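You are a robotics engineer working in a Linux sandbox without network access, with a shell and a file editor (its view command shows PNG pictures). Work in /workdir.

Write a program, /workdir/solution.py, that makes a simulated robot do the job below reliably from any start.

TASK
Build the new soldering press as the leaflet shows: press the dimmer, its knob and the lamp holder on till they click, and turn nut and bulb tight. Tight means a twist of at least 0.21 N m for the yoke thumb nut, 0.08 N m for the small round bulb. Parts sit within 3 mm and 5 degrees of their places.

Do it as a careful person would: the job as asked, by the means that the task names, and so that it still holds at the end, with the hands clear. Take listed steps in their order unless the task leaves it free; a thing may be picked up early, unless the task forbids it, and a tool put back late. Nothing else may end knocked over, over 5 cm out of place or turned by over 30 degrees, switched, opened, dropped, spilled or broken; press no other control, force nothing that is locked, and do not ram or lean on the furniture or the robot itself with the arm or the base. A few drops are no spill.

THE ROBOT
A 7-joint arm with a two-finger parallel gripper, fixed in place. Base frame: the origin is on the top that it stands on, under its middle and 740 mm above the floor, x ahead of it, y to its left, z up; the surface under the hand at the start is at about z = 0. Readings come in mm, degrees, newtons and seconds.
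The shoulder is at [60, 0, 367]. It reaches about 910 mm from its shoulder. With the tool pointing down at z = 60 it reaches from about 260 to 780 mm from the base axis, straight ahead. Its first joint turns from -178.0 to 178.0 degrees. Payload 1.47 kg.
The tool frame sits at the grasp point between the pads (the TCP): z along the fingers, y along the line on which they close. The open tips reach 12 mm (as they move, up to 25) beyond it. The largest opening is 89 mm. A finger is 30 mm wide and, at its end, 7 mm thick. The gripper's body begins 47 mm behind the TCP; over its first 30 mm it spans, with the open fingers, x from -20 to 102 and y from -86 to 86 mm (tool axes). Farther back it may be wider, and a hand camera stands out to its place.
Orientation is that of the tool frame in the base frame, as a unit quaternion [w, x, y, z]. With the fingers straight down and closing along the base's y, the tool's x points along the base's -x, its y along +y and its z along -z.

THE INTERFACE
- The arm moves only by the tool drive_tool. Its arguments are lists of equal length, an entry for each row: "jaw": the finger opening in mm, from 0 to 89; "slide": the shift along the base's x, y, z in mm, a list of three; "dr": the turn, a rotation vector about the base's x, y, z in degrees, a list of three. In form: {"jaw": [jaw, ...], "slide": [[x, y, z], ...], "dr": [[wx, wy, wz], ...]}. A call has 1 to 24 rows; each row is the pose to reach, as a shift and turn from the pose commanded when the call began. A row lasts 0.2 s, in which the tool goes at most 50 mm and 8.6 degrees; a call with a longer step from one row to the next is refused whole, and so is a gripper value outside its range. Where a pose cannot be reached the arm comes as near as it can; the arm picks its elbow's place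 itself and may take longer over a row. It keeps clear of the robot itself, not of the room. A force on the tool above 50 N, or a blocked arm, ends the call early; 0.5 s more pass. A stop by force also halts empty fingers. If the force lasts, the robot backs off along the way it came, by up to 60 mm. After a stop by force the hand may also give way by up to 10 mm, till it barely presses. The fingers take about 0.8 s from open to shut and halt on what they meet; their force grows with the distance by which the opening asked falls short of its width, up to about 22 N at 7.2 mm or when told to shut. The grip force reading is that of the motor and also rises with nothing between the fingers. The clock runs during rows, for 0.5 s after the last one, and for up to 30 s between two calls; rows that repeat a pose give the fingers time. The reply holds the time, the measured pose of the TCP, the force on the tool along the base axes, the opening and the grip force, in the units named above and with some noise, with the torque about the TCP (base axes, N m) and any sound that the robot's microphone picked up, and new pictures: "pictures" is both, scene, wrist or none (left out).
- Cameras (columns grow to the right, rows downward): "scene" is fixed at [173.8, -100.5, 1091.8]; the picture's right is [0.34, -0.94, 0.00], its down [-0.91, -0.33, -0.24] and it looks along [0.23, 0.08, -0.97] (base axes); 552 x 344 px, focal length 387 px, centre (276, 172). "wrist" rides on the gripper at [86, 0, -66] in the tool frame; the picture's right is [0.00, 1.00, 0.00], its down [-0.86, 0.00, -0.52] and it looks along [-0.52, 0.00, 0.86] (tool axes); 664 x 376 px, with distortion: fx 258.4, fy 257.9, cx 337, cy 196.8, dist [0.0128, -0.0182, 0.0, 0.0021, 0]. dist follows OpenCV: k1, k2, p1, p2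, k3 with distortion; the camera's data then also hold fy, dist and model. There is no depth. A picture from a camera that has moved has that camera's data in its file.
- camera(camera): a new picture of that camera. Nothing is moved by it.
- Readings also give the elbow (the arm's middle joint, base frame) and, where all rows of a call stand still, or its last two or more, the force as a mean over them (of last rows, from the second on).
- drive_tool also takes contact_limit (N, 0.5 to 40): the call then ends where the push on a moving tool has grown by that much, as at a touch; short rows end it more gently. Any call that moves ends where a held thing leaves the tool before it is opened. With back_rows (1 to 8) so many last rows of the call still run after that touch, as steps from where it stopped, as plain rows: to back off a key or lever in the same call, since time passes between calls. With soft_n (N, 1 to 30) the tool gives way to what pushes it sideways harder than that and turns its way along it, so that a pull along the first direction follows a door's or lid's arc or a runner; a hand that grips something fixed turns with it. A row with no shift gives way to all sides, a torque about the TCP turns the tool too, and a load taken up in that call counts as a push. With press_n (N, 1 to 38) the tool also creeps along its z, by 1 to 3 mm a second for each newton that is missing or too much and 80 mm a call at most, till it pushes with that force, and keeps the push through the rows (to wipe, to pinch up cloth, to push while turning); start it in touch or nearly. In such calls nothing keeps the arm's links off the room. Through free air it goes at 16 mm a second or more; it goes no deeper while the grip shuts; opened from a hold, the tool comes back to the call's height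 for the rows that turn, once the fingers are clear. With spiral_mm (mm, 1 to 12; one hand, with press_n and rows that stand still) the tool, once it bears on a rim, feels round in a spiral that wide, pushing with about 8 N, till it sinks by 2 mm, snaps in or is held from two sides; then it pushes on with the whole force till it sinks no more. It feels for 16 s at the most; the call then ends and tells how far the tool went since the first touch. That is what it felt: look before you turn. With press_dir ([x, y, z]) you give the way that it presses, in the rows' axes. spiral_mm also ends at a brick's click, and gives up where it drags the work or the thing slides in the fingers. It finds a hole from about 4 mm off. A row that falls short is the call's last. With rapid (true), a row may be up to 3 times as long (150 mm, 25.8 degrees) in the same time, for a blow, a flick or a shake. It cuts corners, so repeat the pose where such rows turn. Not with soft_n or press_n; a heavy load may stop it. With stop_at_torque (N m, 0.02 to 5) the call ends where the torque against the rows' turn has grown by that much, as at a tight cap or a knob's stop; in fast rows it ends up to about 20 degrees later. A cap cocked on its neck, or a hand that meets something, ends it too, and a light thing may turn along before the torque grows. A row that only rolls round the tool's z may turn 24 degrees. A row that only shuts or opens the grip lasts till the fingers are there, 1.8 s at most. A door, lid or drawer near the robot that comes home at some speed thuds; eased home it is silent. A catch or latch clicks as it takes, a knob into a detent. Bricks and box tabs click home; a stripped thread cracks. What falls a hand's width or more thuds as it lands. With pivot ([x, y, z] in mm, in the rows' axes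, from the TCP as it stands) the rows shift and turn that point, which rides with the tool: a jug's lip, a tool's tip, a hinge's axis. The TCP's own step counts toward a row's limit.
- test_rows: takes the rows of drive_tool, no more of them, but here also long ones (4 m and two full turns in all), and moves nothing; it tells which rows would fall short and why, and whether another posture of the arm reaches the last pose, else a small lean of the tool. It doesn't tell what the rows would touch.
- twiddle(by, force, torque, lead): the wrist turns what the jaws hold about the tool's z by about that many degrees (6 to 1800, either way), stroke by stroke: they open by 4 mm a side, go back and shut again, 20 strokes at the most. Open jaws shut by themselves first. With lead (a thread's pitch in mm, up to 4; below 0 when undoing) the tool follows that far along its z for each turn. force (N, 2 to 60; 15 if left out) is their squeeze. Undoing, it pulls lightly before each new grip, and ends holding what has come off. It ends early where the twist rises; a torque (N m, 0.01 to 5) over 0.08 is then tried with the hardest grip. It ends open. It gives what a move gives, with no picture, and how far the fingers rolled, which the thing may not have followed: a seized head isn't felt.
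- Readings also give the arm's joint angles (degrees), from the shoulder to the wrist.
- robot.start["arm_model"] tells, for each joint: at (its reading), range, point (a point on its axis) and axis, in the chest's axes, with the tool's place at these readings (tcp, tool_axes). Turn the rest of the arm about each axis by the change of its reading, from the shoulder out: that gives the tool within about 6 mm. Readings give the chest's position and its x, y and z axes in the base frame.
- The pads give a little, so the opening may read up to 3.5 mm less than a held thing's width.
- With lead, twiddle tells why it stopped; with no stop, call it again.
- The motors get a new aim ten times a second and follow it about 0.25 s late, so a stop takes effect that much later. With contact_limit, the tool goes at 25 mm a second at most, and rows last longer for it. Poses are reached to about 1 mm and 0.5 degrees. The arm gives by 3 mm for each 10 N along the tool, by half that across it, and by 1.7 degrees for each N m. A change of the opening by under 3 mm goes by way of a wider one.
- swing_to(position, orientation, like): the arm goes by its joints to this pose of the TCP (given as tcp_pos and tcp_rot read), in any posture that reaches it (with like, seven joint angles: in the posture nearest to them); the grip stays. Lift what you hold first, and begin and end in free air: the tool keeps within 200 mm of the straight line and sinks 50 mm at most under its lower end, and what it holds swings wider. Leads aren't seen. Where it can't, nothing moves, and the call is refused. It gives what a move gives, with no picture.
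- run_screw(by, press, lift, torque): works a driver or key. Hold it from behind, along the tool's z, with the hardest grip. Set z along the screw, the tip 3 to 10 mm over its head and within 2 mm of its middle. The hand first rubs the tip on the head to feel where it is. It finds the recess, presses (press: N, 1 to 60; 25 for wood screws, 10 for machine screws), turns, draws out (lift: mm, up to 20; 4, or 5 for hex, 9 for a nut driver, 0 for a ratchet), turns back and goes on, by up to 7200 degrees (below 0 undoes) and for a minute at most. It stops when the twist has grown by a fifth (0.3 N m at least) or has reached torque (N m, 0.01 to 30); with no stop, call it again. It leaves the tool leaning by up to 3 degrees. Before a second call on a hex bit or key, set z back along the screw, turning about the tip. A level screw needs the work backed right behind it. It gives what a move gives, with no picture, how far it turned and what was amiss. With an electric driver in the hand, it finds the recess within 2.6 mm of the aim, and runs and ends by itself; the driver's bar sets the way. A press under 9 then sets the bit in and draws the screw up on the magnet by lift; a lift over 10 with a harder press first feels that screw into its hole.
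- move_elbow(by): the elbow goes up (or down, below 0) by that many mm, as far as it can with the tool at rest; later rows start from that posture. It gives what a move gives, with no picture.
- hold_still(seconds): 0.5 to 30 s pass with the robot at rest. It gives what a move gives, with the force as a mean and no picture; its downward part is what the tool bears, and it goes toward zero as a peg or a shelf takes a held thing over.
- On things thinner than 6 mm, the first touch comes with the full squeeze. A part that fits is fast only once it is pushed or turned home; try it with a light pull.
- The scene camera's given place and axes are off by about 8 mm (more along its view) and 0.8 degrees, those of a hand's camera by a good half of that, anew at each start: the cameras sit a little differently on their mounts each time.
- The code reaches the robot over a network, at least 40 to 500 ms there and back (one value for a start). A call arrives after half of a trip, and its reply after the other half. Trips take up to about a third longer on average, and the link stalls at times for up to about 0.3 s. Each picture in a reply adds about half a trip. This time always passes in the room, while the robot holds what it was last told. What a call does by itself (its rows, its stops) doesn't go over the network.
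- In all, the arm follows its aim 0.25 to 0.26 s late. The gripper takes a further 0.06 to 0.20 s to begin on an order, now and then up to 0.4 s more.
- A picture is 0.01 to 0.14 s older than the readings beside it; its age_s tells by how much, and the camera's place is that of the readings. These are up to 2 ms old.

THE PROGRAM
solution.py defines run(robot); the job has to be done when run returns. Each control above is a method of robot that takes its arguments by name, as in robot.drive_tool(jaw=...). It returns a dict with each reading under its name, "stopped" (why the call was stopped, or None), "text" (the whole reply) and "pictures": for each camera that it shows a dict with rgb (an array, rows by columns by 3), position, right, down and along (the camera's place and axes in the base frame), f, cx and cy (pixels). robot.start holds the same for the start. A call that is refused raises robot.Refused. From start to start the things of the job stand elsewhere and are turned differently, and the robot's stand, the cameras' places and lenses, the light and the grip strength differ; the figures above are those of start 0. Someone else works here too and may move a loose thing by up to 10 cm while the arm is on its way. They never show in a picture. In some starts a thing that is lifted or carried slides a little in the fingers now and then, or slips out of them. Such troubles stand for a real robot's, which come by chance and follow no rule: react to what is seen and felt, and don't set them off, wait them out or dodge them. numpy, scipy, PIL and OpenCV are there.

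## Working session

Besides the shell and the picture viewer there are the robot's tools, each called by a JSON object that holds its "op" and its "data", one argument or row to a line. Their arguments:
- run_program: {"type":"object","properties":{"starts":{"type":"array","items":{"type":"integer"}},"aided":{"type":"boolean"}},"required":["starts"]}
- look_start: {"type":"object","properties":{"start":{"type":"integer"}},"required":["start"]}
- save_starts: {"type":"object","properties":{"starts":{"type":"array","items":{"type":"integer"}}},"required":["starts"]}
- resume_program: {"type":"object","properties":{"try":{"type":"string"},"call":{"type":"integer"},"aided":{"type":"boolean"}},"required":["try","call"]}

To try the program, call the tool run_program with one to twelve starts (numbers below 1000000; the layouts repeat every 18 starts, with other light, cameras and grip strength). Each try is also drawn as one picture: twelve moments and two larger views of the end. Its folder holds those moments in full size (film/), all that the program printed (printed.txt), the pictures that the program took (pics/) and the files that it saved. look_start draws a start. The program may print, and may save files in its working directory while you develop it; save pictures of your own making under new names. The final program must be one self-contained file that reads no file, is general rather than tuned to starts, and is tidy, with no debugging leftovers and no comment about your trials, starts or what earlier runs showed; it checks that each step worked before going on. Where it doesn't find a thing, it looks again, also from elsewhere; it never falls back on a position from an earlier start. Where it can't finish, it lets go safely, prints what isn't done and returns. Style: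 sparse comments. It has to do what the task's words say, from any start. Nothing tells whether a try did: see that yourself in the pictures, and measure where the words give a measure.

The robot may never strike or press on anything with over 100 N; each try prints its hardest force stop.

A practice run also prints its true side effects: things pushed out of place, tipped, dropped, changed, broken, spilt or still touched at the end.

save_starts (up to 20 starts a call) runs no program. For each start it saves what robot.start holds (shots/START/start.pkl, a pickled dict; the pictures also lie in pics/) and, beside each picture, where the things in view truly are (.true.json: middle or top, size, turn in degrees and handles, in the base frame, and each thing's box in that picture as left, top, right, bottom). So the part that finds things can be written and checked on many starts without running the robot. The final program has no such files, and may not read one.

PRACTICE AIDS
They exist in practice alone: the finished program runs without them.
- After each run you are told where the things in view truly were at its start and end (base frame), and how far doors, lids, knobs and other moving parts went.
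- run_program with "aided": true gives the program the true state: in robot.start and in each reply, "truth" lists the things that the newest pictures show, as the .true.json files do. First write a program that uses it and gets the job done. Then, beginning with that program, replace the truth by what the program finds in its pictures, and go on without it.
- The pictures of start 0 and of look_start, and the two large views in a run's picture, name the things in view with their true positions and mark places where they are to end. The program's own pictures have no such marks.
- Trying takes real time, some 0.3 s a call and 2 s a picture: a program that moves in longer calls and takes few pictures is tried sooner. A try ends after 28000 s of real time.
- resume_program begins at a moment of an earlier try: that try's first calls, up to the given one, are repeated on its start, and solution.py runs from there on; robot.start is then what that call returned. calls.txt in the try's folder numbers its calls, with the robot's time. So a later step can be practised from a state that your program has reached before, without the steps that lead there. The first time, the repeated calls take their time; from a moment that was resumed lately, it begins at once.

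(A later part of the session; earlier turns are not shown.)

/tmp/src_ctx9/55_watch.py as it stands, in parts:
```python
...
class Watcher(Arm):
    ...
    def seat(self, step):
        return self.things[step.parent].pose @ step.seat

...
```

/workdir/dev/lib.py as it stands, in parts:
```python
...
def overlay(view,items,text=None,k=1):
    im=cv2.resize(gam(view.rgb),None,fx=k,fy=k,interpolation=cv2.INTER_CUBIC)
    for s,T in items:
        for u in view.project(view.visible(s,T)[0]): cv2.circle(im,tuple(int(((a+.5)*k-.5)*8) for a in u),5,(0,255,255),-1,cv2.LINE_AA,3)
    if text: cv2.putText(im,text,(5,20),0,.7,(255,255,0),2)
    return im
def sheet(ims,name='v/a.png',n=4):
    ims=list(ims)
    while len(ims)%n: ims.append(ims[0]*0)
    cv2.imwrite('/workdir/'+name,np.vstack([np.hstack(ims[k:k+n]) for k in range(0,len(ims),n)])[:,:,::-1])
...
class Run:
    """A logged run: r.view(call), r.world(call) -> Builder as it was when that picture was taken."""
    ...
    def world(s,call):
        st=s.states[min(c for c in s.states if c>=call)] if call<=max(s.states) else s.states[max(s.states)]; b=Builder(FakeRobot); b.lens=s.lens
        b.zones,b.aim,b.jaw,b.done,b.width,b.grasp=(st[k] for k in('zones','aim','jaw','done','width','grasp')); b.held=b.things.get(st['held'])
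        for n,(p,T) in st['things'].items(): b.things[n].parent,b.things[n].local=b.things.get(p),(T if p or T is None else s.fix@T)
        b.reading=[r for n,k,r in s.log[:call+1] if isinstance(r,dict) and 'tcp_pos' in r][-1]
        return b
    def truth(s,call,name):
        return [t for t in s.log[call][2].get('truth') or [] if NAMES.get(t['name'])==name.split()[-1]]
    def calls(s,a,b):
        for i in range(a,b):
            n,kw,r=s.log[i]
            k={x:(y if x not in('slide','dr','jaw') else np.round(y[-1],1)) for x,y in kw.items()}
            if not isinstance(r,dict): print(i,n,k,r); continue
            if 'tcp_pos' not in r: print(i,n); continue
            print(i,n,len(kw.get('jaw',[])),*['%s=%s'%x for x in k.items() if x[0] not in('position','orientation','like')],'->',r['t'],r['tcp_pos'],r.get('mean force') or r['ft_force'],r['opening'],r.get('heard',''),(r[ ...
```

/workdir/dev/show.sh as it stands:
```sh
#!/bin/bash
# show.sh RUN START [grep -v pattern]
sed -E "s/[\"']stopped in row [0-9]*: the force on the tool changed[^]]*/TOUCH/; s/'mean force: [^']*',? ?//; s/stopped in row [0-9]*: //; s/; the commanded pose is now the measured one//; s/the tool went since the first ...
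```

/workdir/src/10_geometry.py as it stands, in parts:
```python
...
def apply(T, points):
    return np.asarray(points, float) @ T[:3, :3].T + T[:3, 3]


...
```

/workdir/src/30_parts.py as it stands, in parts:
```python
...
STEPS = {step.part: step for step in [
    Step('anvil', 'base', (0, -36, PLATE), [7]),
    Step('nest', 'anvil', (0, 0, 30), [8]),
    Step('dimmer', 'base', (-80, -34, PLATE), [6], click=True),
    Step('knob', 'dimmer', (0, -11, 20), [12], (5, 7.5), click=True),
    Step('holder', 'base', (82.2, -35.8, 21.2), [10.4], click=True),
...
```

```bash
cd /workdir && cat dev/exp6.py | cut -c1-260; cat dev/skip.py; cat dev/build.py
```

```text
SKIP = ['anvil', 'nest', 'dimmer', 'knob', 'left spacer', 'right spacer', 'left spring', 'right spring', 'carriage', 'guard', 'iron']
def _axis(self, step, T, q, free):
    pairs = [(a, a + 180) for a in free if a + 180 in free]; spots = []
    for angle in sorted(pairs[len(pairs) // 2], key=lambda a: abs(a - self.joints[6])):
        self.go(shift(BACK * Z) @ T @ turn(Z, angle), q + angle * WRIST)
        self.refit(self.base, [self.snap()])
        spots.append(apply(self.base.pose, STEPS['holder' if step.part == 'bulb' else 'nut'].seat[:3, 3]))
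    return np.mean(spots, 0)
Turner.thread_axis = _axis
def _tr(self):
    r = self.call('camera', camera='scene')
    return [(t['name'][-6:], t['centre'], t['yaw']) for t in r.get('truth') or [] if t['name'][-4:] in ('bulb', 'lder', ' nut')]
def _turn(self, tag, angle, rate, P, tq):
    j = self.joints[6]; z = self.tool[2, 3]; n = int(abs(angle) / rate)
    opt = dict(press_n=P, press_dir=[0, 0, -1]) if P else {}
    self.rows([self.aim @ turn(Z, angle * (i + 1) / n) for i in range(n)], stop_at_torque=tq, **opt)
    note(tag, 'P', P, 'tq %.2f' % tq, 'turned', self.joints[6] - j, 'dz', self.tool[2, 3] - z, 'F', self.force, 'M %.2f' % self.reading['ft_torque'][2], 'grip', self.reading['grasp_force'], 'STOPPED' if self.reading['stopped'] else '')
    return bool(self.reading['stopped'])
def _land(self, goal, q):
    aim = goal
    for k in range(10):
        self.swing(aim @ turn(Z, 2 * (-1) ** k), q); self.call('hold_still', seconds=0.5); self.resume()
        miss = (inv(self.tool) @ goal)[:3, 3]
        if abs(miss[1]) < 0.15 and abs(miss[0]) < 0.8: break
        aim = shift(0.6 * (goal - self.tool)[:3, 3] * (1, 1, 0)) @ aim
    note('landed', k + 1, miss)
def _ladder(self, P, rungs):
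    out = []
    for tq in rungs:
        opt = dict(press_n=P, press_dir=[0, 0, -1]) if P else {}
        if P: self.rows([self.aim] * 4, **opt)
        j = self.joints[6]
        self.rows([self.aim @ turn(Z, -(i + 1)) for i in range(10)], stop_at_torque=tq, **opt)
        out.append('%.3f:%.1f' % (tq, self.joints[6] - j))
        if not self.reading['stopped']: out.append('free M %.2f' % self.reading['ft_torque'][2]); break
    note('UNDO', *out)
def _tighten(self, step):
    W = self.width = self.parts[step.part].grips[0][1]
    self.set_jaw(W + SLACK)
    step.thread = step.thread._replace(stroke=150)
    ends = self.stroke_ends(step); A = ends[0]; span = ends[1][1][6] - A[1][6]
    self.go(shift(BACK * Z) @ A[0], A[1]); self.touch(A[0], 4)
    if step.part == 'bulb':
        def run(angle):
            self.swing(*A); self.set_jaw(0)
            self.rows([self.aim] * 3, press_n=5, press_dir=[0, 0, -1])
            _turn(self, 'run', angle, 10, 5, 0.2)
        for k in range(6):
            run(span); self.set_jaw(W + SLACK)
        run(30); _ladder(self, 20, (0.04, 0.06, 0.08, 0.1, 0.125)); self.set_jaw(W + SLACK)
        for k in range(6):
            run(50); self.set_jaw(W + SLACK); self.back_off(); self.secure(); self.width = W; self.set_jaw(W + SLACK)
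            step.thread = step.thread._replace(stroke=10); pops = self.pops
            B = self.stroke_ends(step)[0]
            self.go(shift(BACK * Z) @ B[0], B[1]); self.touch(B[0], 4); _land(self, *B)
            if k % 2: self.pinch(5.5, W + 1.3)
            else:
                t = self.reading['t']; jaws = [W + 3.9, W + 3.9, W + 2.6, W + 1.3, W, W, W - 1.3, W - 1.3, W - 2.6, W - 2.6, W - 2.6]
                self.call('drive_tool', jaw=jaws, slide=[[0, 0, 0]] * len(jaws), dr=[[0, 0, 0]] * len(jaws)); self.jaw = jaws[-1]
                note('ramp', self.reading['t'] - t, self.opening, self.reading['grasp_force'], 'side %.2f' % self.side_force())
            note('CLOSED', 'popped' if self.pops > pops else 'ok', (inv(self.tool) @ B[0])[:3, 3])
            v = k % 3
            if self.pops == pops:
                if v == 0: _turn(self, 'plain', 8, 1, 0, 2)
                else: _turn(self, 'stop', 24, 1, 0, 0.11)
                if v == 2 and self.pops == pops: _turn(self, 'after', 5, 1, 0, 2)
                note('NIPPED', v, 'popped' if self.pops > pops else 'ok', (inv(self.tool) @ B[0])[:3, 3])
                self.set_jaw(W + SLACK)
            self.set_jaw(0); _ladder(self, 20, (0.06, 0.08, 0.1, 0.125, 0.15, 0.18)); self.set_jaw(W + SLACK)
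    else:
        for k in range(4):
            r = self.call('twiddle', by=1800, force=15, torque=0.28, lead=1.25); self.resume(); self.jaw = self.opening
            note('twiddle', r['text'].split('chest axes')[1].split('\n', 1)[-1].replace('\n', ' | '), _tr(self))
            if r['stopped']: break
        self.swing(*ends[1]); self.set_jaw(0); _ladder(self, 0, (0.12, 0.16, 0.2, 0.24, 0.28, 0.32, 0.36)); note(_tr(self))
        self.set_jaw(W + SLACK)
    self.back_off(); self.secure()
    return True
Turner.tighten = _tighten
_hover = Fitter.hover
Fitter.hover = lambda self, step: (_hover(self, step), (5, 7.5))[step.part == 'knob']
_press = Fitter.press
def _tips(self, snaps):
    if self.held is not self.parts['knob']: return _press(self, snaps)
    part = self.held; self.let_go(); self.set_jaw(0)
    G = frame(Y, X, -Z, (18 + tip_reach(0)) * Z); poses = self.seat(STEPS['knob']) @ part.spins
    costs = rate(poses, Grasps([G], [0], [0]), self.obstacles(part), 10)[:, 0] + np.array([gap(P @ G, self.tool)[1] for P in poses]) / 90
    T = poses[costs.argmin()] @ G
    self.go(shift(25 * Z) @ T); self.straight(shift(8 * Z) @ T); self.touch(shift(-3 * Z) @ T, 2, 1.3)
    note('tips at', self.tool[:3, 3] - T[:3, 3], self.force)
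    for force in (3, 5, 7, 9, 12):
        if self.snaps > snaps: break
        self.rows([shift(0.15 * self.force * (1, 1, 0)) @ self.aim] * 7, press_n=force, press_dir=[0, 0, -1])
        note('press', force, self.force, self.tool[:3, 3] - T[:3, 3], 'snaps', self.snaps, 'pops', self.pops)
    self.back_off(); self.set_jaw(40)
Fitter.press = _tips
SKIP = globals().get("SKIP", [])
def _build(self):
    for name, step in STEPS.items():
        if name in SKIP or name in self.done: continue
        for attempt in range(3):
            checkpoint(self, name)
            try:
                self.assemble(step); break
            except Trouble as trouble:
                print(f'TROUBLE {name}: {trouble}')
                with suppress(Trouble): self.recover(trouble)
            except _Guard:
                if _L.t - _L.t0 > RUN_LIMIT: raise
                print('TROUBLE step time guard', name); _t0[0] = _L.t
                with suppress(Trouble):
                    if self.held: self.put_aside()
                    else: self.set_jaw(self.width + SLACK); self.back_off()
                self.snaps = self.pops + 3
                break
    self.review()
Builder.build = _build
"""build.py [final] | [resume RUN START STEP] [extra dev file ...]"""
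import sys,glob,pickle,re,ast
args=sys.argv[1:]; files=sorted(glob.glob('/workdir/src/*.py')); tail=''
if args[:1]==['resume']:
    marks=pickle.load(open('/workdir/runs/%03d_start%s/marks.pkl'%(int(args[1]),args[2]),'rb'))
    m=[m for m in marks if (m['kind']=='state' and m['name']==args[3]) or str(m['call'])==args[3]][0]
    tail='RESUME = %r\n'%pickle.dumps(m['state']); print('resume at call',m['call']); args=args[4:]
final='final' in args
extra=[f'/workdir/dev/{a}.py' for a in args if a!='final']+([] if final else ['/workdir/dev/wrap.py'])
text='\n\n\n'.join(open(f).read().strip('\n') for f in files+extra)+'\n'+tail
if final:
    text=''.join(l for l in text.splitlines(True) if not l.lstrip().startswith(('note(','checkpoint(','keep('))).replace('restore(builder) or ','')
open('/workdir/solution.py','w').write(text); compile(text,'solution.py','exec'); print(len(text.splitlines()),'lines')
```

```bash
cd /workdir && bash dev/show.sh 27 2 | sed -n 1,140p | cut -c1-150
```

```text
22/22s found anvil 0.97 nest 0.98 dimmer 0.97 knob 1.02 holder 0.91 bulb 1.11 carriage 1.12 yoke 1.19 nut 0.99 guard 1.02
32/65s ===== dimmer
42/83s close dimmer 2 score 0.93 support 0.55 n 376 (0.9 0.5) [1.0 -0.6]
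42/83s plan dimmer slant 10 hold 1.6 take 0.3 ahead 1.4  [0.0 4.7 36.5]
46/88s before dimmer score 0.76 support 0.69 n 167 (0.5 0.5) (0.3 0.4)
50/94s closed 29.9 30 27.6 [0.1 -0.1 -0.1]
51/94s held dimmer 0.61 [-0.1 0.6 -0.0]
56/107s refit base 0.78 n 547 [-0.7 -0.3 -0.2] [-0.1 0.1 -0.0]
56/107s in hand dimmer n 150 0.27 [0.7 -0.1 0.6] -0.2 0.57 [-1.3 -0.1 4.1] -0.2 0.58 [-1.5 -0.1 4.4] -0.0 
56/107s held dimmer 0.57 [-1.3 -0.1 4.1]
58/109s refit base 0.79 n 557 [0.6 0.2 0.1] [-0.0 0.0 0.0]
58/109s in hand dimmer n 150 0.57 [0.1 -0.3 0.2] -0.0 0.59 [-0.1 -0.4 0.4] -0.1 0.59 [-0.2 -0.4 0.6] -0.3 
58/109s held dimmer 0.59 [-0.1 -0.4 0.4]
60/113s   at [-0.2 0.7 3.6] F [-0.6 0.2 -0.8] touch
62/116s   at [0.2 -0.8 4.6] F [-0.2 0.5 0.7] touch
64/119s HEARD snap in drive_tool
64/119s   at [-0.2 1.0 -1.7] F [0.5 -1.0 -1.0] touch
70/126s seated? dimmer score 0.97 support 0.70 n 339 [-0.5 0.3 -0.3] tilt 1.0
70/126s ===== knob
76/134s close knob 2 score 0.66 support 0.59 n 164 (0.2 1.7) [1.0 -0.1]
76/134s plan knob slant 20 hold 2.9 take 2.0 ahead 1.7  [0.0 8.3 31.1]
80/140s before knob score 0.68 support 0.63 n 85 (0.7 0.5) (0.1 0.1)
83/144s closed 22.2 22 28.1 [0.1 0.1 0.0]
84/144s held knob 0.43 [0.0 0.1 0.1]
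89/152s refit base 0.69 n 618 [-0.2 -0.2 0.1] [-0.0 -0.0 0.1]
89/152s in hand knob n 58 0.04 [-0.1 -0.0 -0.1] 0.0 0.38 [-0.9 0.1 -2.4] -0.1 0.52 [-0.7 0.2 -1.5] -5.6 TURNED
89/152s held knob 0.52 [-0.7 0.2 -1.5]
89/152s refit dimmer 0.46 n 164 [0.5 -0.2 -0.4] [0.2 -0.1 0.0]
91/155s refit base 0.69 n 681 [-0.2 -0.4 -0.2] [0.0 0.0 -0.0]
91/155s in hand knob n 57 0.61 [0.1 0.1 0.3] 0.0 0.62 [-0.0 0.1 0.5] 0.0 0.62 [-0.0 0.1 0.5] 0.1 
91/155s held knob 0.62 [-0.0 0.1 0.5]
91/155s refit dimmer 0.44 n 116 [-0.2 0.6 0.3] [-0.2 0.1 -0.4]
93/158s   at [-0.4 0.4 10.7] F [0.5 1.0 0.2] touch
95/161s   at [0.6 -0.6 10.5] F [0.7 -0.2 1.3] touch
97/164s   at [0.0 0.5 10.7] F [0.4 -0.9 1.1] touch
99/166s   at [-0.6 -0.4 10.5] F [0.1 -0.6 -0.8] touch
101/169s   at [-0.5 1.6 4.6] F [0.7 1.0 0.1] 
108/178s HEARD snap, pop in drive_tool
108/178s tips at [0.0 -0.3 0.7] [0.5 0.1 0.3]
115/186s seated? knob score 0.80 support 0.57 n 179 [0.3 -0.2 0.5] tilt 1.2
115/186s press again dimmer margin 6 slant 0
119/192s before dimmer score 0.73 support 0.67 n 136 (0.5 0.6) (0.5 0.6)
122/196s closed 30.0 30 28.2 [-0.1 0.1 0.1]
123/198s HEARD snap in drive_tool
123/198s press 3 [-0.7 0.0 2.7] snaps 3 pops 1
125/201s ===== holder
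134/214s close holder 2 score 1.06 support 0.70 n 254 (0.9 1.5) [-0.0 18.2]
134/214s plan holder slant 120 hold 3.0 take 3.2 ahead 18.8 stage [0.0 -20.4 14.7]
140/227s before holder score 0.95 support 0.66 n 90 (0.7 0.3) (0.4 0.3)
143/232s closed 35.9 36 27.6 [0.1 0.0 0.0]
144/232s held holder 0.46 [0.2 -0.0 -0.1]
149/238s in hand holder n 140 0.62 [0.4 0.0 -0.2] 0.2 0.65 [0.8 0.0 -0.6] 0.1 0.65 [0.9 0.1 -0.7] 0.3 
149/238s held holder 0.65 [0.8 0.0 -0.6]
160/253s close holder 2 score 1.02 support 0.73 n 274 (2.1 0.5) [0.0 18.4]
160/253s plan holder slant 40 hold 1.8 take 2.5 ahead 1.5  [0.0 15.2 44.6]
166/263s before holder score 0.91 support 0.58 n 152 (1.1 0.4) (0.2 0.1)
169/268s closed 35.7 36 28.6 [-0.1 0.1 0.2]
170/268s held holder 0.58 [0.1 0.0 0.0]
176/276s refit base 0.68 n 526 [0.6 0.1 0.2] [-0.0 0.0 -0.1]
176/276s in hand holder n 71 0.62 [-0.3 0.1 -0.1] -0.1 0.64 [-0.3 0.1 -0.2] -0.2 0.68 [-0.2 0.1 -0.5] -2.0 
176/276s held holder 0.64 [-0.3 0.1 -0.2]
180/283s HEARD snap in drive_tool
180/283s   at [-0.3 0.2 1.0] F [1.7 0.5 -2.6] touch
187/290s seated? holder score 0.74 support 0.63 n 291 [-0.2 0.4 0.2] tilt 0.6
187/290s ===== bulb
194/297s close bulb 2 score 0.09 support 0.03 n 170 (7.7 1.2) [1.0 0.0]
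203/307s found bulb 1.18
211/322s close bulb 2 score 0.98 support 0.64 n 194 (0.7 0.2) [0.2 11.3]
211/322s plan bulb slant 60 hold 4.0 take 1.0 ahead 2.5  [0.0 -9.1 56.6]
216/329s before bulb score 1.03 support 0.78 n 70 (0.2 0.2) (0.1 0.4)
223/337s closed 44.2 44.6 28.1 [-0.2 -0.0 0.0]
224/337s held bulb 0.62 [0.2 0.1 -0.3]
230/352s refit base 0.78 n 469 [-0.8 1.1 -0.1] [0.0 -0.0 0.0]
230/352s in hand bulb n 62 0.70 [0.5 -0.1 0.1] -0.0 0.74 [0.8 -0.1 -0.2] 0.0 0.73 [0.9 -0.1 -0.3] -0.1 
230/352s held bulb 0.74 [0.8 -0.1 -0.2]
230/352s refit holder 0.00 n 0 [0.0 0.0 0.0] [0.0 0.0 0.0]
236/360s   at [0.1 -0.1 19.9] F [-0.4 0.2 1.0] touch
238/362s   at [-0.9 -0.3 20.1] F [-1.4 0.4 0.6] touch
240/365s   at [0.4 0.0 20.0] F [-0.3 0.4 1.7] touch
242/368s   at [1.2 0.3 20.1] F [0.6 0.3 1.1] touch
244/371s   at [-0.4 1.0 20.4] F [-0.3 0.5 1.5] touch
246/374s   at [-0.3 -1.2 19.8] F [0.2 -0.2 0.6] touch
248/376s   at [0.9 -0.6 19.7] F [-0.6 0.6 1.8] touch
250/379s   at [0.5 1.3 20.4] F [-0.6 0.0 1.7] touch
252/382s   at [-1.1 0.1 20.0] F [-0.2 -0.1 0.8] touch
254/385s   at [-1.5 -0.9 20.1] F [-0.2 0.0 1.5] touch
256/388s   at [1.3 0.5 20.1] F [0.1 0.3 1.7] touch
258/390s   at [-1.6 0.6 20.4] F [0.0 -1.0 1.2] touch
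260/393s   at [1.3 -0.8 19.5] F [0.0 0.9 0.1] touch
262/396s   at [2.1 0.4 20.2] F [-0.1 0.9 1.2] touch
266/400s refit base 0.77 n 463 [0.6 -0.6 -0.1] [-0.0 -0.1 -0.0]
266/400s in hand bulb n 60 0.72 [-0.2 0.1 -0.3] 0.0 0.73 [-0.2 0.1 -0.3] 0.0 0.72 [-0.2 0.1 -0.3] 0.7 
266/400s held bulb 0.73 [-0.2 0.1 -0.3]
266/400s refit holder 0.00 n 0 [0.0 0.0 0.0] [0.0 0.0 0.0]
269/404s   at [-0.3 -0.6 19.8] F [-0.7 -0.8 0.7] touch
271/407s   at [0.2 -0.2 19.8] F [0.8 0.5 0.7] touch
273/410s   at [-0.2 0.7 20.1] F [-0.3 -1.3 0.5] touch
275/413s   at [1.0 0.1 20.1] F [1.4 0.0 2.0] touch
277/415s   at [-0.6 -0.4 20.1] F [-0.2 0.8 0.1] touch
279/418s   at [-1.7 0.5 20.2] F [-0.4 0.1 0.5] touch
281/421s   at [0.5 1.1 20.2] F [0.0 -0.6 1.4] touch
283/424s   at [-1.1 -0.8 19.9] F [-0.8 0.5 0.7] touch
285/426s   at [0.4 -1.1 19.4] F [0.4 0.4 1.2] touch
287/429s   at [1.7 0.5 20.1] F [-0.3 0.4 1.7] touch
289/432s   at [-0.8 0.8 20.1] F [-0.2 0.2 0.8] touch
291/435s   at [2.1 -0.9 20.0] F [0.7 -0.1 0.9] touch
293/438s   at [-2.0 -0.5 20.2] F [-1.0 -0.2 0.3] touch
295/441s   at [0.9 1.8 20.2] F [-0.5 -0.4 -0.2] touch
297/444s   at [-0.3 -1.4 19.4] F [-0.2 0.3 1.1] touch
299/446s   at [1.3 -1.2 19.5] F [0.4 0.4 1.3] touch
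301/449s   at [1.3 1.1 20.0] F [-0.6 0.9 0.3] touch
303/452s   at [-0.9 -2.0 19.2] F [-0.2 -0.1 1.1] touch
305/455s   at [1.9 -0.1 20.1] F [0.4 0.6 1.2] touch
307/458s   at [-0.1 1.5 20.3] F [-0.2 0.3 0.6] touch
309/460s   at [2.0 0.9 20.2] F [1.4 -0.6 1.7] touch
311/463s   at [-1.0 -1.6 19.4] F [-0.3 -1.0 0.7] touch
313/466s   at [-2.7 -0.9 19.8] F [-0.2 -0.3 1.1] touch
315/469s   at [-1.9 1.8 20.2] F [-0.3 0.9 0.2] touch
319/472s refit base 0.78 n 447 [0.1 0.0 0.0] [-0.0 -0.0 -0.0]
319/472s in hand bulb n 58 0.72 [-0.1 0.3 -0.3] 0.0 0.73 [-0.0 0.3 -0.3] 0.0 0.73 [-0.0 0.3 -0.3] 0.5 
319/472s held bulb 0.73 [-0.0 0.3 -0.3]
319/472s refit holder 0.00 n 0 [0.0 0.0 0.0] [0.0 0.0 0.0]
321/476s   at [0.0 -0.5 19.8] F [0.0 0.0 0.7] touch
323/479s   at [0.1 0.4 19.9] F [-0.4 -0.3 1.9] touch
325/482s   at [-0.8 -0.1 19.5] F [-0.7 -0.1 -0.2] touch
327/485s   at [0.5 0.6 19.8] F [0.2 0.0 1.6] touch
329/488s   at [1.1 -0.6 19.7] F [1.3 1.0 -0.3] touch
331/490s   at [1.3 0.7 19.9] F [-0.1 -0.2 0.6] touch
333/493s   at [-0.4 -1.2 19.2] F [-0.8 0.1 0.7] touch
335/496s   at [-1.2 0.6 19.7] F [0.4 -0.1 1.0] touch
337/499s   at [-1.9 -0.3 19.5] F [0.0 -0.5 1.4] touch
339/502s   at [-0.3 0.9 19.7] F [-0.3 1.3 1.4] touch
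341/505s   at [1.7 -0.1 19.9] F [0.6 -0.7 1.9] touch
343/508s   at [-1.2 -1.3 18.8] F [-0.2 0.3 1.5] touch
351/522s seated? bulb score 0.26 support 0.11 n 148 [0.9 0.1 19.2] tilt 2.1
354/524s seated? bulb score 0.13 support 0.13 n 156 [1.2 1.1 6.3] tilt 3.2
359/537s seated? bulb score 0.16 support 0.15 n 155 [-2.0 -0.4 0.7] tilt 4.1
TROUBLE bulb: the bulb is not in its seat
359/537s ===== bulb
366/551s close bulb 2 score 0.12 support 0.12 n 190 (11.7 5.7) [1.0 68.5]
```

```bash
cd /workdir && cat > dev/t21.py <<'E'
exec(open('/workdir/dev/lib.py').read())
r=Run(27,2)
ims=[]
for c in sorted(r.views):
    if 185<=c<=370:
        b=r.world(c); v=r.views[c]
        if c in (187,224,230,266,319,351,354,359,362,366):
            ims.append(overlay(v,[(b.base.shape,b.base.pose),(b.parts['holder'].shape,b.parts['holder'].pose)]+([(b.parts['bulb'].shape,b.parts['bulb'].pose)] if b.parts['bulb'].local is not None else []),str(c)))
            print(c,[(t['name'],t['centre'],t.get('tilt')) for n in('holder','bulb') for t in r.truth(c,n)], apply(b.seat(STEPS['bulb']),(0,0,0)))
sheet(ims[:6],n=2)
E
python dev/t21.py
```

```text
187 [] [ 467.42 -137.     43.04]
224 [] [ 467.45 -136.78   42.19]
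230 [] [ 467.45 -136.78   42.19]
266 [] [ 467.69 -135.43   42.17]
319 [] [ 467.68 -136.19   42.21]
351 [] [ 467.71 -136.22   42.28]
354 [] [ 467.71 -136.22   42.28]
359 [] [ 467.71 -136.22   42.28]
366 [] [ 467.71 -136.22   42.28]
```

View /workdir/v/a.png

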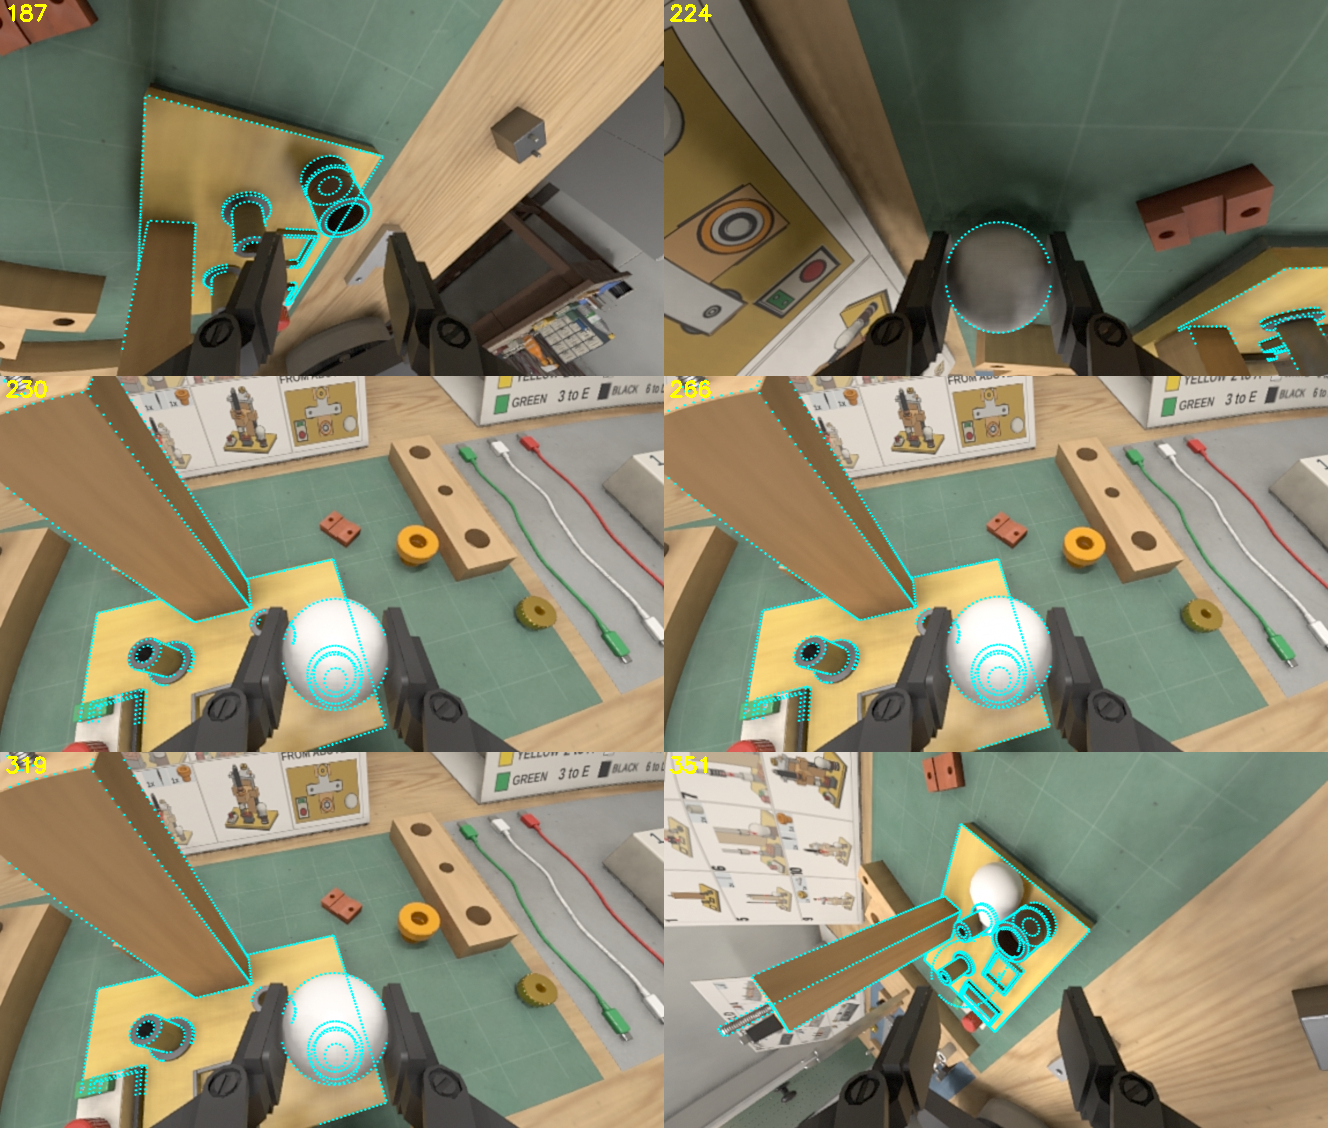

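```bash
cd /workdir && bash dev/show.sh 26 0 | grep -n "right rod" | head; bash dev/show.sh 26 0 | awk '/===== right rod/{f=1} f' | head -90 | cut -c1-170
```

```text
260:710/1063s ===== right rod
261:716/1071s close right rod 2 score 0.93 support 0.68 n 280 (0.7 0.1) [1.0 3.7]
262:716/1071s plan right rod slant 0 hold 0.7 take 0.2 ahead 0.1  [0.0 0.0 177.1]
263:720/1078s before right rod score 0.94 support 0.69 n 142 (2.2 0.5) (0.4 0.1)
265:724/1082s held right rod 0.63 [-0.1 0.4 -0.1]
268:TROUBLE right rod: the right rod slipped out of the fingers
272:739/1107s ===== right rod
273:748/1119s found right rod 0.74
274:757/1134s close right rod 2 score 0.77 support 0.52 n 207 (6.0 0.9) [-0.1 35.6]
275:757/1134s plan right rod slant 60 hold 1.0 take 3.7 ahead 2.6  [0.0 -15.0 143.7]
710/1063s ===== right rod
716/1071s close right rod 2 score 0.93 support 0.68 n 280 (0.7 0.1) [1.0 3.7]
716/1071s plan right rod slant 0 hold 0.7 take 0.2 ahead 0.1  [0.0 0.0 177.1]
720/1078s before right rod score 0.94 support 0.69 n 142 (2.2 0.5) (0.4 0.1)
723/1082s closed 12.1 12 22.2 [0.1 -0.1 -0.2]
724/1082s held right rod 0.63 [-0.1 0.4 -0.1]
727/1091s HEARD thud in swing_to
727/1091s STOP the held thing left the tool
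TROUBLE right rod: the right rod slipped out of the fingers
739/1107s refit base 0.67 n 2490 [-0.2 0.2 -0.0] [0.1 0.0 -0.0]
739/1107s seated? holder score 0.77 support 0.67 n 152 [0.9 -0.4 -0.6] tilt 1.2
739/1107s seated? left rod score 0.78 support 0.53 n 315 [-0.6 1.7 -0.9] tilt 0.6
739/1107s ===== right rod
748/1119s found right rod 0.74
757/1134s close right rod 2 score 0.77 support 0.52 n 207 (6.0 0.9) [-0.1 35.6]
757/1134s plan right rod slant 60 hold 1.0 take 3.7 ahead 2.6  [0.0 -15.0 143.7]
762/1143s before right rod score 0.66 support 0.41 n 117 (1.1 0.6) (1.1 1.3)
768/1149s closed 12.1 12 21.8 [-0.1 0.5 0.0]
769/1149s held right rod 0.00 [0.0 -0.0 -0.0]
774/1161s refit base 0.70 n 493 [0.1 -0.0 0.0] [-0.0 0.0 -0.1]
774/1161s in hand right rod n 56 0.21 [0.0 -0.0 -0.0] -0.0 0.24 [-1.6 -0.0 0.9] -0.1 0.24 [-2.8 -0.1 1.5] -0.9 
774/1161s held right rod 0.24 [-1.6 -0.0 0.9]
777/1165s   at [1.1 0.2 33.5] F [-0.8 0.1 0.5] touch
779/1168s   at [-0.8 -0.5 33.5] F [-1.2 -0.8 -0.3] touch
781/1171s   at [0.0 0.4 33.5] F [0.2 -0.9 -0.1] touch
783/1174s   at [0.6 0.2 33.4] F [0.5 -0.7 0.4] touch
785/1178s   at [0.8 -0.7 16.5] F [0.3 -1.0 0.1] touch
787/1180s   at [1.0 -1.3 16.4] F [-0.1 0.2 -0.6] touch
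789/1182s   at [1.4 -1.4 16.5] F [-1.4 -0.1 0.0] touch
791/1184s   at [1.6 -1.1 16.2] F [-0.7 0.6 -0.3] touch
797/1190s seated? right rod score 0.38 support 0.13 n 218 [5.2 -1.2 -0.4] tilt 1.4
800/1194s seated? right rod score 0.46 support 0.21 n 249 [8.2 2.3 38.0] tilt 2.9
803/1197s seated? right rod score 0.61 support 0.36 n 261 [3.7 -2.9 -3.8] tilt 3.1
TROUBLE right rod: the right rod is not in its seat
803/1197s ===== right rod
809/1204s close right rod 2 score 0.59 support 0.34 n 265 (6.0 5.8) [1.0 36.6]
813/1209s STOP the force on the tool passed its limit at 59 N (the readings are from after the stop); the
TROUBLE right rod: stopped on the way: the force on the tool passed its limit at 59 N (the readings are from after the stop)
814/1212s HEARD thud in drive_tool
821/1219s refit base 0.06 n 2577 [3.0 -3.8 -0.0] [0.0 -0.0 2.5]
827/1234s seated? holder score 0.72 support 0.53 n 153 [0.2 0.2 3.0] tilt 2.0
833/1242s seated? holder score 0.67 support 0.44 n 163 [-0.4 -0.7 6.5] tilt 1.5
838/1249s seated? holder score 0.67 support 0.60 n 170 [0.1 0.1 1.3] tilt 0.2
838/1249s seated? left rod score 0.90 support 0.65 n 299 [-0.3 0.0 0.0] tilt 0.1
838/1249s ===== yoke
847/1261s close yoke 2 score 1.24 support 0.85 n 358 (0.7 0.2) [1.0 -0.2]
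847/1261s plan yoke slant 0 hold 3.2 take 0.9 ahead 0.9  [0.0 37.0 29.8]
853/1271s before yoke score 0.84 support 0.73 n 140 (0.6 0.5) (0.3 0.1)
858/1278s closed 32.1 32 22.2 [-0.0 0.2 0.0]
859/1278s held yoke 0.60 [-0.1 0.0 -0.2]
864/1284s refit base 0.70 n 535 [-0.3 -0.4 0.0] [0.0 0.0 0.0]
864/1284s in hand yoke n 71 0.77 [-0.3 0.2 -0.2] 0.1 0.77 [-0.2 0.2 -0.3] 0.2 0.77 [-0.1 0.2 -0.5] 0.3 
864/1284s held yoke 0.77 [-0.3 0.2 -0.2]
867/1293s   at [0.5 0.3 0.2] F [0.7 -0.4 -0.2] touch
873/1298s seated? yoke score 1.01 support 0.69 n 330 [-0.1 0.9 -2.0] tilt 7.5
876/1302s seated? yoke score 1.24 support 0.80 n 359 [-0.1 1.1 -2.3] tilt 7.7
879/1305s seated? yoke score 1.20 support 0.75 n 378 [-0.1 1.2 -2.4] tilt 7.8
TROUBLE yoke: the yoke is not in its seat
879/1305s ===== yoke
885/1310s close yoke 2 score 1.12 support 0.70 n 443 (2.7 7.8) [1.0 197.4]
885/1310s plan yoke slant 10 hold 2.7 take 1.1 ahead 0.4  [43.7 0.0 26.7]
889/1314s before yoke score 1.18 support 0.76 n 151 (1.9 0.7) (0.2 0.1)
892/1318s closed 26.3 26 22.2 [0.3 0.0 0.1]
893/1318s held yoke 0.70 [-0.5 0.2 -0.3]
896/1322s refit base 0.70 n 984 [0.0 0.5 -0.0] [0.0 -0.0 -0.1]
896/1322s in hand yoke n 101 0.73 [-0.2 0.0 0.1] 0.2 0.73 [-0.2 0.0 0.2] 0.2 0.73 [-0.2 0.0 0.0] 0.3 
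896/1322s held yoke 0.73 [-0.2 0.0 0.2]
898/1327s   at [0.0 0.3 22.5] F [-0.8 0.6 -1.2] touch
900/1332s   at [-0.1 0.3 -0.2] F [0.2 0.2 0.6] touch
905/1337s seated? yoke score 1.08 support 0.71 n 391 [0.2 0.6 -1.8] tilt 7.9
908/1340s seated? yoke score 1.07 support 0.72 n 468 [0.0 0.2 -1.8] tilt 7.8
912/1346s seated? yoke score 1.05 support 0.66 n 441 [0.4 -0.0 -2.1] tilt 7.6
TROUBLE yoke: the yoke is not in its seat
912/1346s ===== yoke
918/1352s close yoke 2 score 1.15 support 0.71 n 438 (2.3 7.6) [1.0 197.2]
918/1352s plan yoke slant 10 hold 2.4 take 1.2 ahead 0.6  [-37.9 0.0 17.9]
922/1355s before yoke score 0.87 support 0.64 n 178 (0.7 0.6) (0.1 0.3)
925/1359s closed 26.0 26 21.9 [0.8 1.1 -0.1]
926/1359s held yoke 0.69 [-0.5 0.1 0.0]
929/1363s refit base 0.73 n 166 [-0.1 0.2 -0.0] [0.0 0.0 0.1]
929/1363s in hand yoke n 146 0.67 [-0.1 -0.0 -0.0] -0.1 0.68 [-0.1 -0.0 -0.0] -0.1 0.67 [-0.2 -0.0 -0.1] -0.2 
929/1363s held yoke 0.68 [-0.1 -0.0 -0.0]
936/1375s   at [0.5 -0.1 -0.1] F [-0.2 0.0 0.7] touch
942/1380s seated? yoke score 0.94 support 0.69 n 402 [-0.6 0.4 -1.9] tilt 7.2
945/1383s seated? yoke score 1.06 support 0.71 n 469 [-0.4 0.3 -1.6] tilt 7.2
948/1386s seated? yoke score 1.02 support 0.69 n 461 [-0.2 0.1 -1.4] tilt 7.0
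TROUBLE yoke: the yoke is not in its seat
948/1386s ===== nut
957/1398s close nut 2 score -0.27 support 0.17 n 52 (7.6 1.2) [1.0 -0.2]
968/1417s found nut 0.95
```

```bash
cd /workdir && cat > dev/t21.py <<'E'
exec(open('/workdir/dev/lib.py').read())
r=Run(26,0)
ims=[]
for c in (754,757,762,774,797,800,803,806,809):
    c=min(r.views,key=lambda k:abs(k-c))
    b=r.world(c+1); v=r.views[c]; p=b.parts['right rod']
    if c in(774,): b=r.world(c); p=b.parts['right rod']
    ims.append(overlay(v,[(b.base.shape,b.base.pose)]+([(p.shape,p.pose)] if p.local is not None else []),str(c)))
    print(c,[(t['name'],t['centre'],t['size']) for t in r.truth(c,'rod')], None if p.local is None else p.middle)
sheet(ims[1:9],n=2)
r.calls(774,815)
E
python dev/t21.py | cut -c1-220
```

```text
752 [] [393.9   81.91  27.77]
757 [] [389.01  83.24  24.94]
762 [] [388.8   82.25  26.83]
774 [] [437.23 -38.41 168.4 ]
797 [] [438.04 -41.66 134.69]
800 [] [438.04 -41.66 134.69]
803 [] [438.04 -41.66 134.69]
806 [] [438.04 -41.66 134.69]
809 [] None
774 camera
775 drive_tool 3 jaw=0.0 slide=[ 0.4 -0.5 -6.3] dr=[-0.1  0.1 -0.2] -> 1162.4 [437.6, -52.8, 207.8] [-0.1, 0.0, -0.9] 12.1  
776 drive_tool 1 jaw=0.0 slide=[-0.  -0.5 -1.1] dr=[0. 0. 0.] contact_limit=5 -> 1163.2 [437.7, -53.5, 206.3] [-0.6, 0.3, -1.0] 12.1  
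777 drive_tool 22 jaw=0.0 slide=[ -0.   -0.  -46.2] dr=[0. 0. 0.] contact_limit=3.5 -> 1165.3 [438.8, -54.4, 198.6] [-0.8, 0.1, 0.5] 12.1  stopped in row 8: the force on the tool 
778 drive_tool 3 jaw=0.0 slide=[-0.6  0.5  3. ] dr=[0. 0. 0.] -> 1166.5 [437.6, -54.6, 201.9] [0.3, -0.2, -0.8] 12.1  
779 drive_tool 20 jaw=0.0 slide=[ -0.   -0.  -41.8] dr=[0. 0. 0.] contact_limit=3.5 -> 1168.1 [436.7, -53.6, 198.6] [-1.2, -0.8, -0.3] 12.1  stopped in row 5: the force on the tool 
780 drive_tool 3 jaw=0.0 slide=[ 0.7 -0.   3. ] dr=[0. 0. 0.] -> 1169.4 [437.7, -53.9, 202.4] [0.5, -0.6, -1.9] 12.1  
781 drive_tool 19 jaw=0.0 slide=[ -0.   -0.  -42.3] dr=[0. 0. 0.] contact_limit=3.5 -> 1171.1 [437.9, -53.6, 198.6] [0.2, -0.9, -0.1] 12.1  stopped in row 6: the force on the tool 
782 drive_tool 3 jaw=0.0 slide=[-0.4 -1.1  3. ] dr=[0. 0. 0.] -> 1172.3 [437.9, -54.4, 201.8] [-0.9, -0.6, -1.8] 12.1  
783 drive_tool 20 jaw=0.0 slide=[ -0.   -0.  -41.7] dr=[0. 0. 0.] contact_limit=3.5 -> 1173.8 [438.3, -54.2, 198.5] [0.5, -0.7, 0.4] 12.1  stopped in row 4: the force on the tool 
784 drive_tool 3 jaw=0.0 slide=[-0.5 -0.5  3. ] dr=[0. 0. 0.] -> 1175.1 [437.3, -55.7, 201.6] [-0.3, 0.1, -1.9] 12.1  
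785 drive_tool 20 jaw=0.0 slide=[ -0.   -0.  -41.5] dr=[0. 0. 0.] contact_limit=3.5 -> 1177.6 [437.7, -55.1, 181.6] [0.3, -1.0, 0.1] 12.1  stopped in row 10: the force on the tool
786 drive_tool 1 jaw=0.0 slide=[0.6 0.1 1. ] dr=[0. 0. 0.] -> 1178.7 [437.6, -55.2, 182.8] [0.8, 0.7, -1.0] 12.1  
787 drive_tool 12 jaw=0.0 slide=[ -0.   -0.  -22.7] dr=[0. 0. 0.] contact_limit=7 -> 1179.8 [437.5, -55.5, 181.5] [-0.1, 0.2, -0.6] 12.1  stopped in row 3: the force on the tool 
788 drive_tool 1 jaw=0.0 slide=[-0.2 -0.4  1. ] dr=[0. 0. 0.] -> 1180.6 [437.5, -55.4, 182.5] [-0.8, 0.1, -2.2] 12.1  
789 drive_tool 12 jaw=0.0 slide=[ -0.   -0.  -22.4] dr=[0. 0. 0.] contact_limit=7 -> 1181.7 [437.7, -55.5, 181.6] [-1.4, -0.1, 0.0] 12.1  stopped in row 3: the force on the tool 
790 drive_tool 1 jaw=0.0 slide=[ 0.2 -0.   1. ] dr=[0. 0. 0.] -> 1182.5 [437.5, -55.4, 182.1] [0.3, 0.0, -1.1] 12.1  
791 drive_tool 12 jaw=0.0 slide=[ -0.  -0. -22.] dr=[0. 0. 0.] contact_limit=7 -> 1183.6 [438.1, -55.8, 181.3] [-0.7, 0.6, -0.3] 12.1  stopped in row 3: the force on the tool 
792 drive_tool 1 jaw=23.0 slide=[0. 0. 0.] dr=[0. 0. 0.] -> 1184.9 [438.0, -55.8, 181.3] [0.12, -0.09, 0.24] 23.1  
793 drive_tool 5 jaw=23.0 slide=[ -0.  -39.1  22.2] dr=[0. 0. 0.] -> 1186.6 [437.6, -94.5, 203.2] [0.2, -0.2, -0.3] 23.1  
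794 camera
795 swing_to 0 -> 1189.7 [555.9, -65.4, 266.2] [0.2, 0.1, -0.4] 23.1  
796 drive_tool 1 jaw=23.0 slide=[ 0.1  0.7 -0.2] dr=[-0.1 -0.1  0.1] -> 1190.5 [555.5, -64.0, 265.9] [-0.8, -0.8, -0.1] 23.1  
797 camera
798 swing_to 0 -> 1193.1 [483.4, -191.6, 224.1] [0.1, -0.2, 1.0] 23.1  
799 drive_tool 1 jaw=23.0 slide=[-0.6 -0.4 -0.6] dr=[ 0.1 -0.1  0.1] -> 1193.9 [482.2, -192.0, 223.3] [0.5, 0.2, 0.0] 23.1  
800 camera
801 swing_to 0 -> 1196.2 [321.7, -163.6, 204.4] [1.1, -1.0, -0.5] 23.1  
802 drive_tool 1 jaw=23.0 slide=[-0.5  0.  -0.2] dr=[0.  0.4 0.1] -> 1197.0 [320.7, -163.6, 204.5] [0.6, -0.5, 0.2] 23.1  
803 camera
804 swing_to 0 -> 1199.6 [398.4, -148.8, 287.3] [-0.1, -0.6, 0.5] 23.1  
805 drive_tool 1 jaw=23.0 slide=[0.1 0.3 0.4] dr=[ 0.  -0.1 -0.1] -> 1200.4 [398.5, -148.7, 287.4] [0.0, 0.2, -0.8] 23.1  
806 camera
807 swing_to 0 -> 1202.9 [516.2, -36.4, 308.9] [-0.4, -0.6, 0.2] 23.1  
808 drive_tool 1 jaw=23.0 slide=[-0.4  0.1 -0.1] dr=[ 0.2 -0.2  0.1] -> 1203.8 [515.6, -36.4, 308.3] [0.2, -0.1, -0.2] 23.1  
809 camera
810 swing_to 0 -> 1206.1 [453.0, -37.1, 260.7] [0.1, -0.1, 1.1] 23.1  
811 drive_tool 1 jaw=23.0 slide=[ 0.2 -0.1  0.5] dr=[ 0.2  0.1 -0.1] -> 1206.8 [453.3, -38.1, 261.5] [0.0, -0.5, 0.0] 23.1  
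812 camera
813 swing_to 0 -> 1209.3 [400.5, -182.3, 192.8] [1.6, 6.1, 8.2] 29.6  the force on the tool passed its limit a
814 drive_tool 5 jaw=23.0 slide=[21.4 37.6 84.7] dr=[-4.8 -1.9  6.1] -> 1212.1 [419.1, -144.8, 274.4] [0.9, -0.4, -0.1] 22.5 thud 
```

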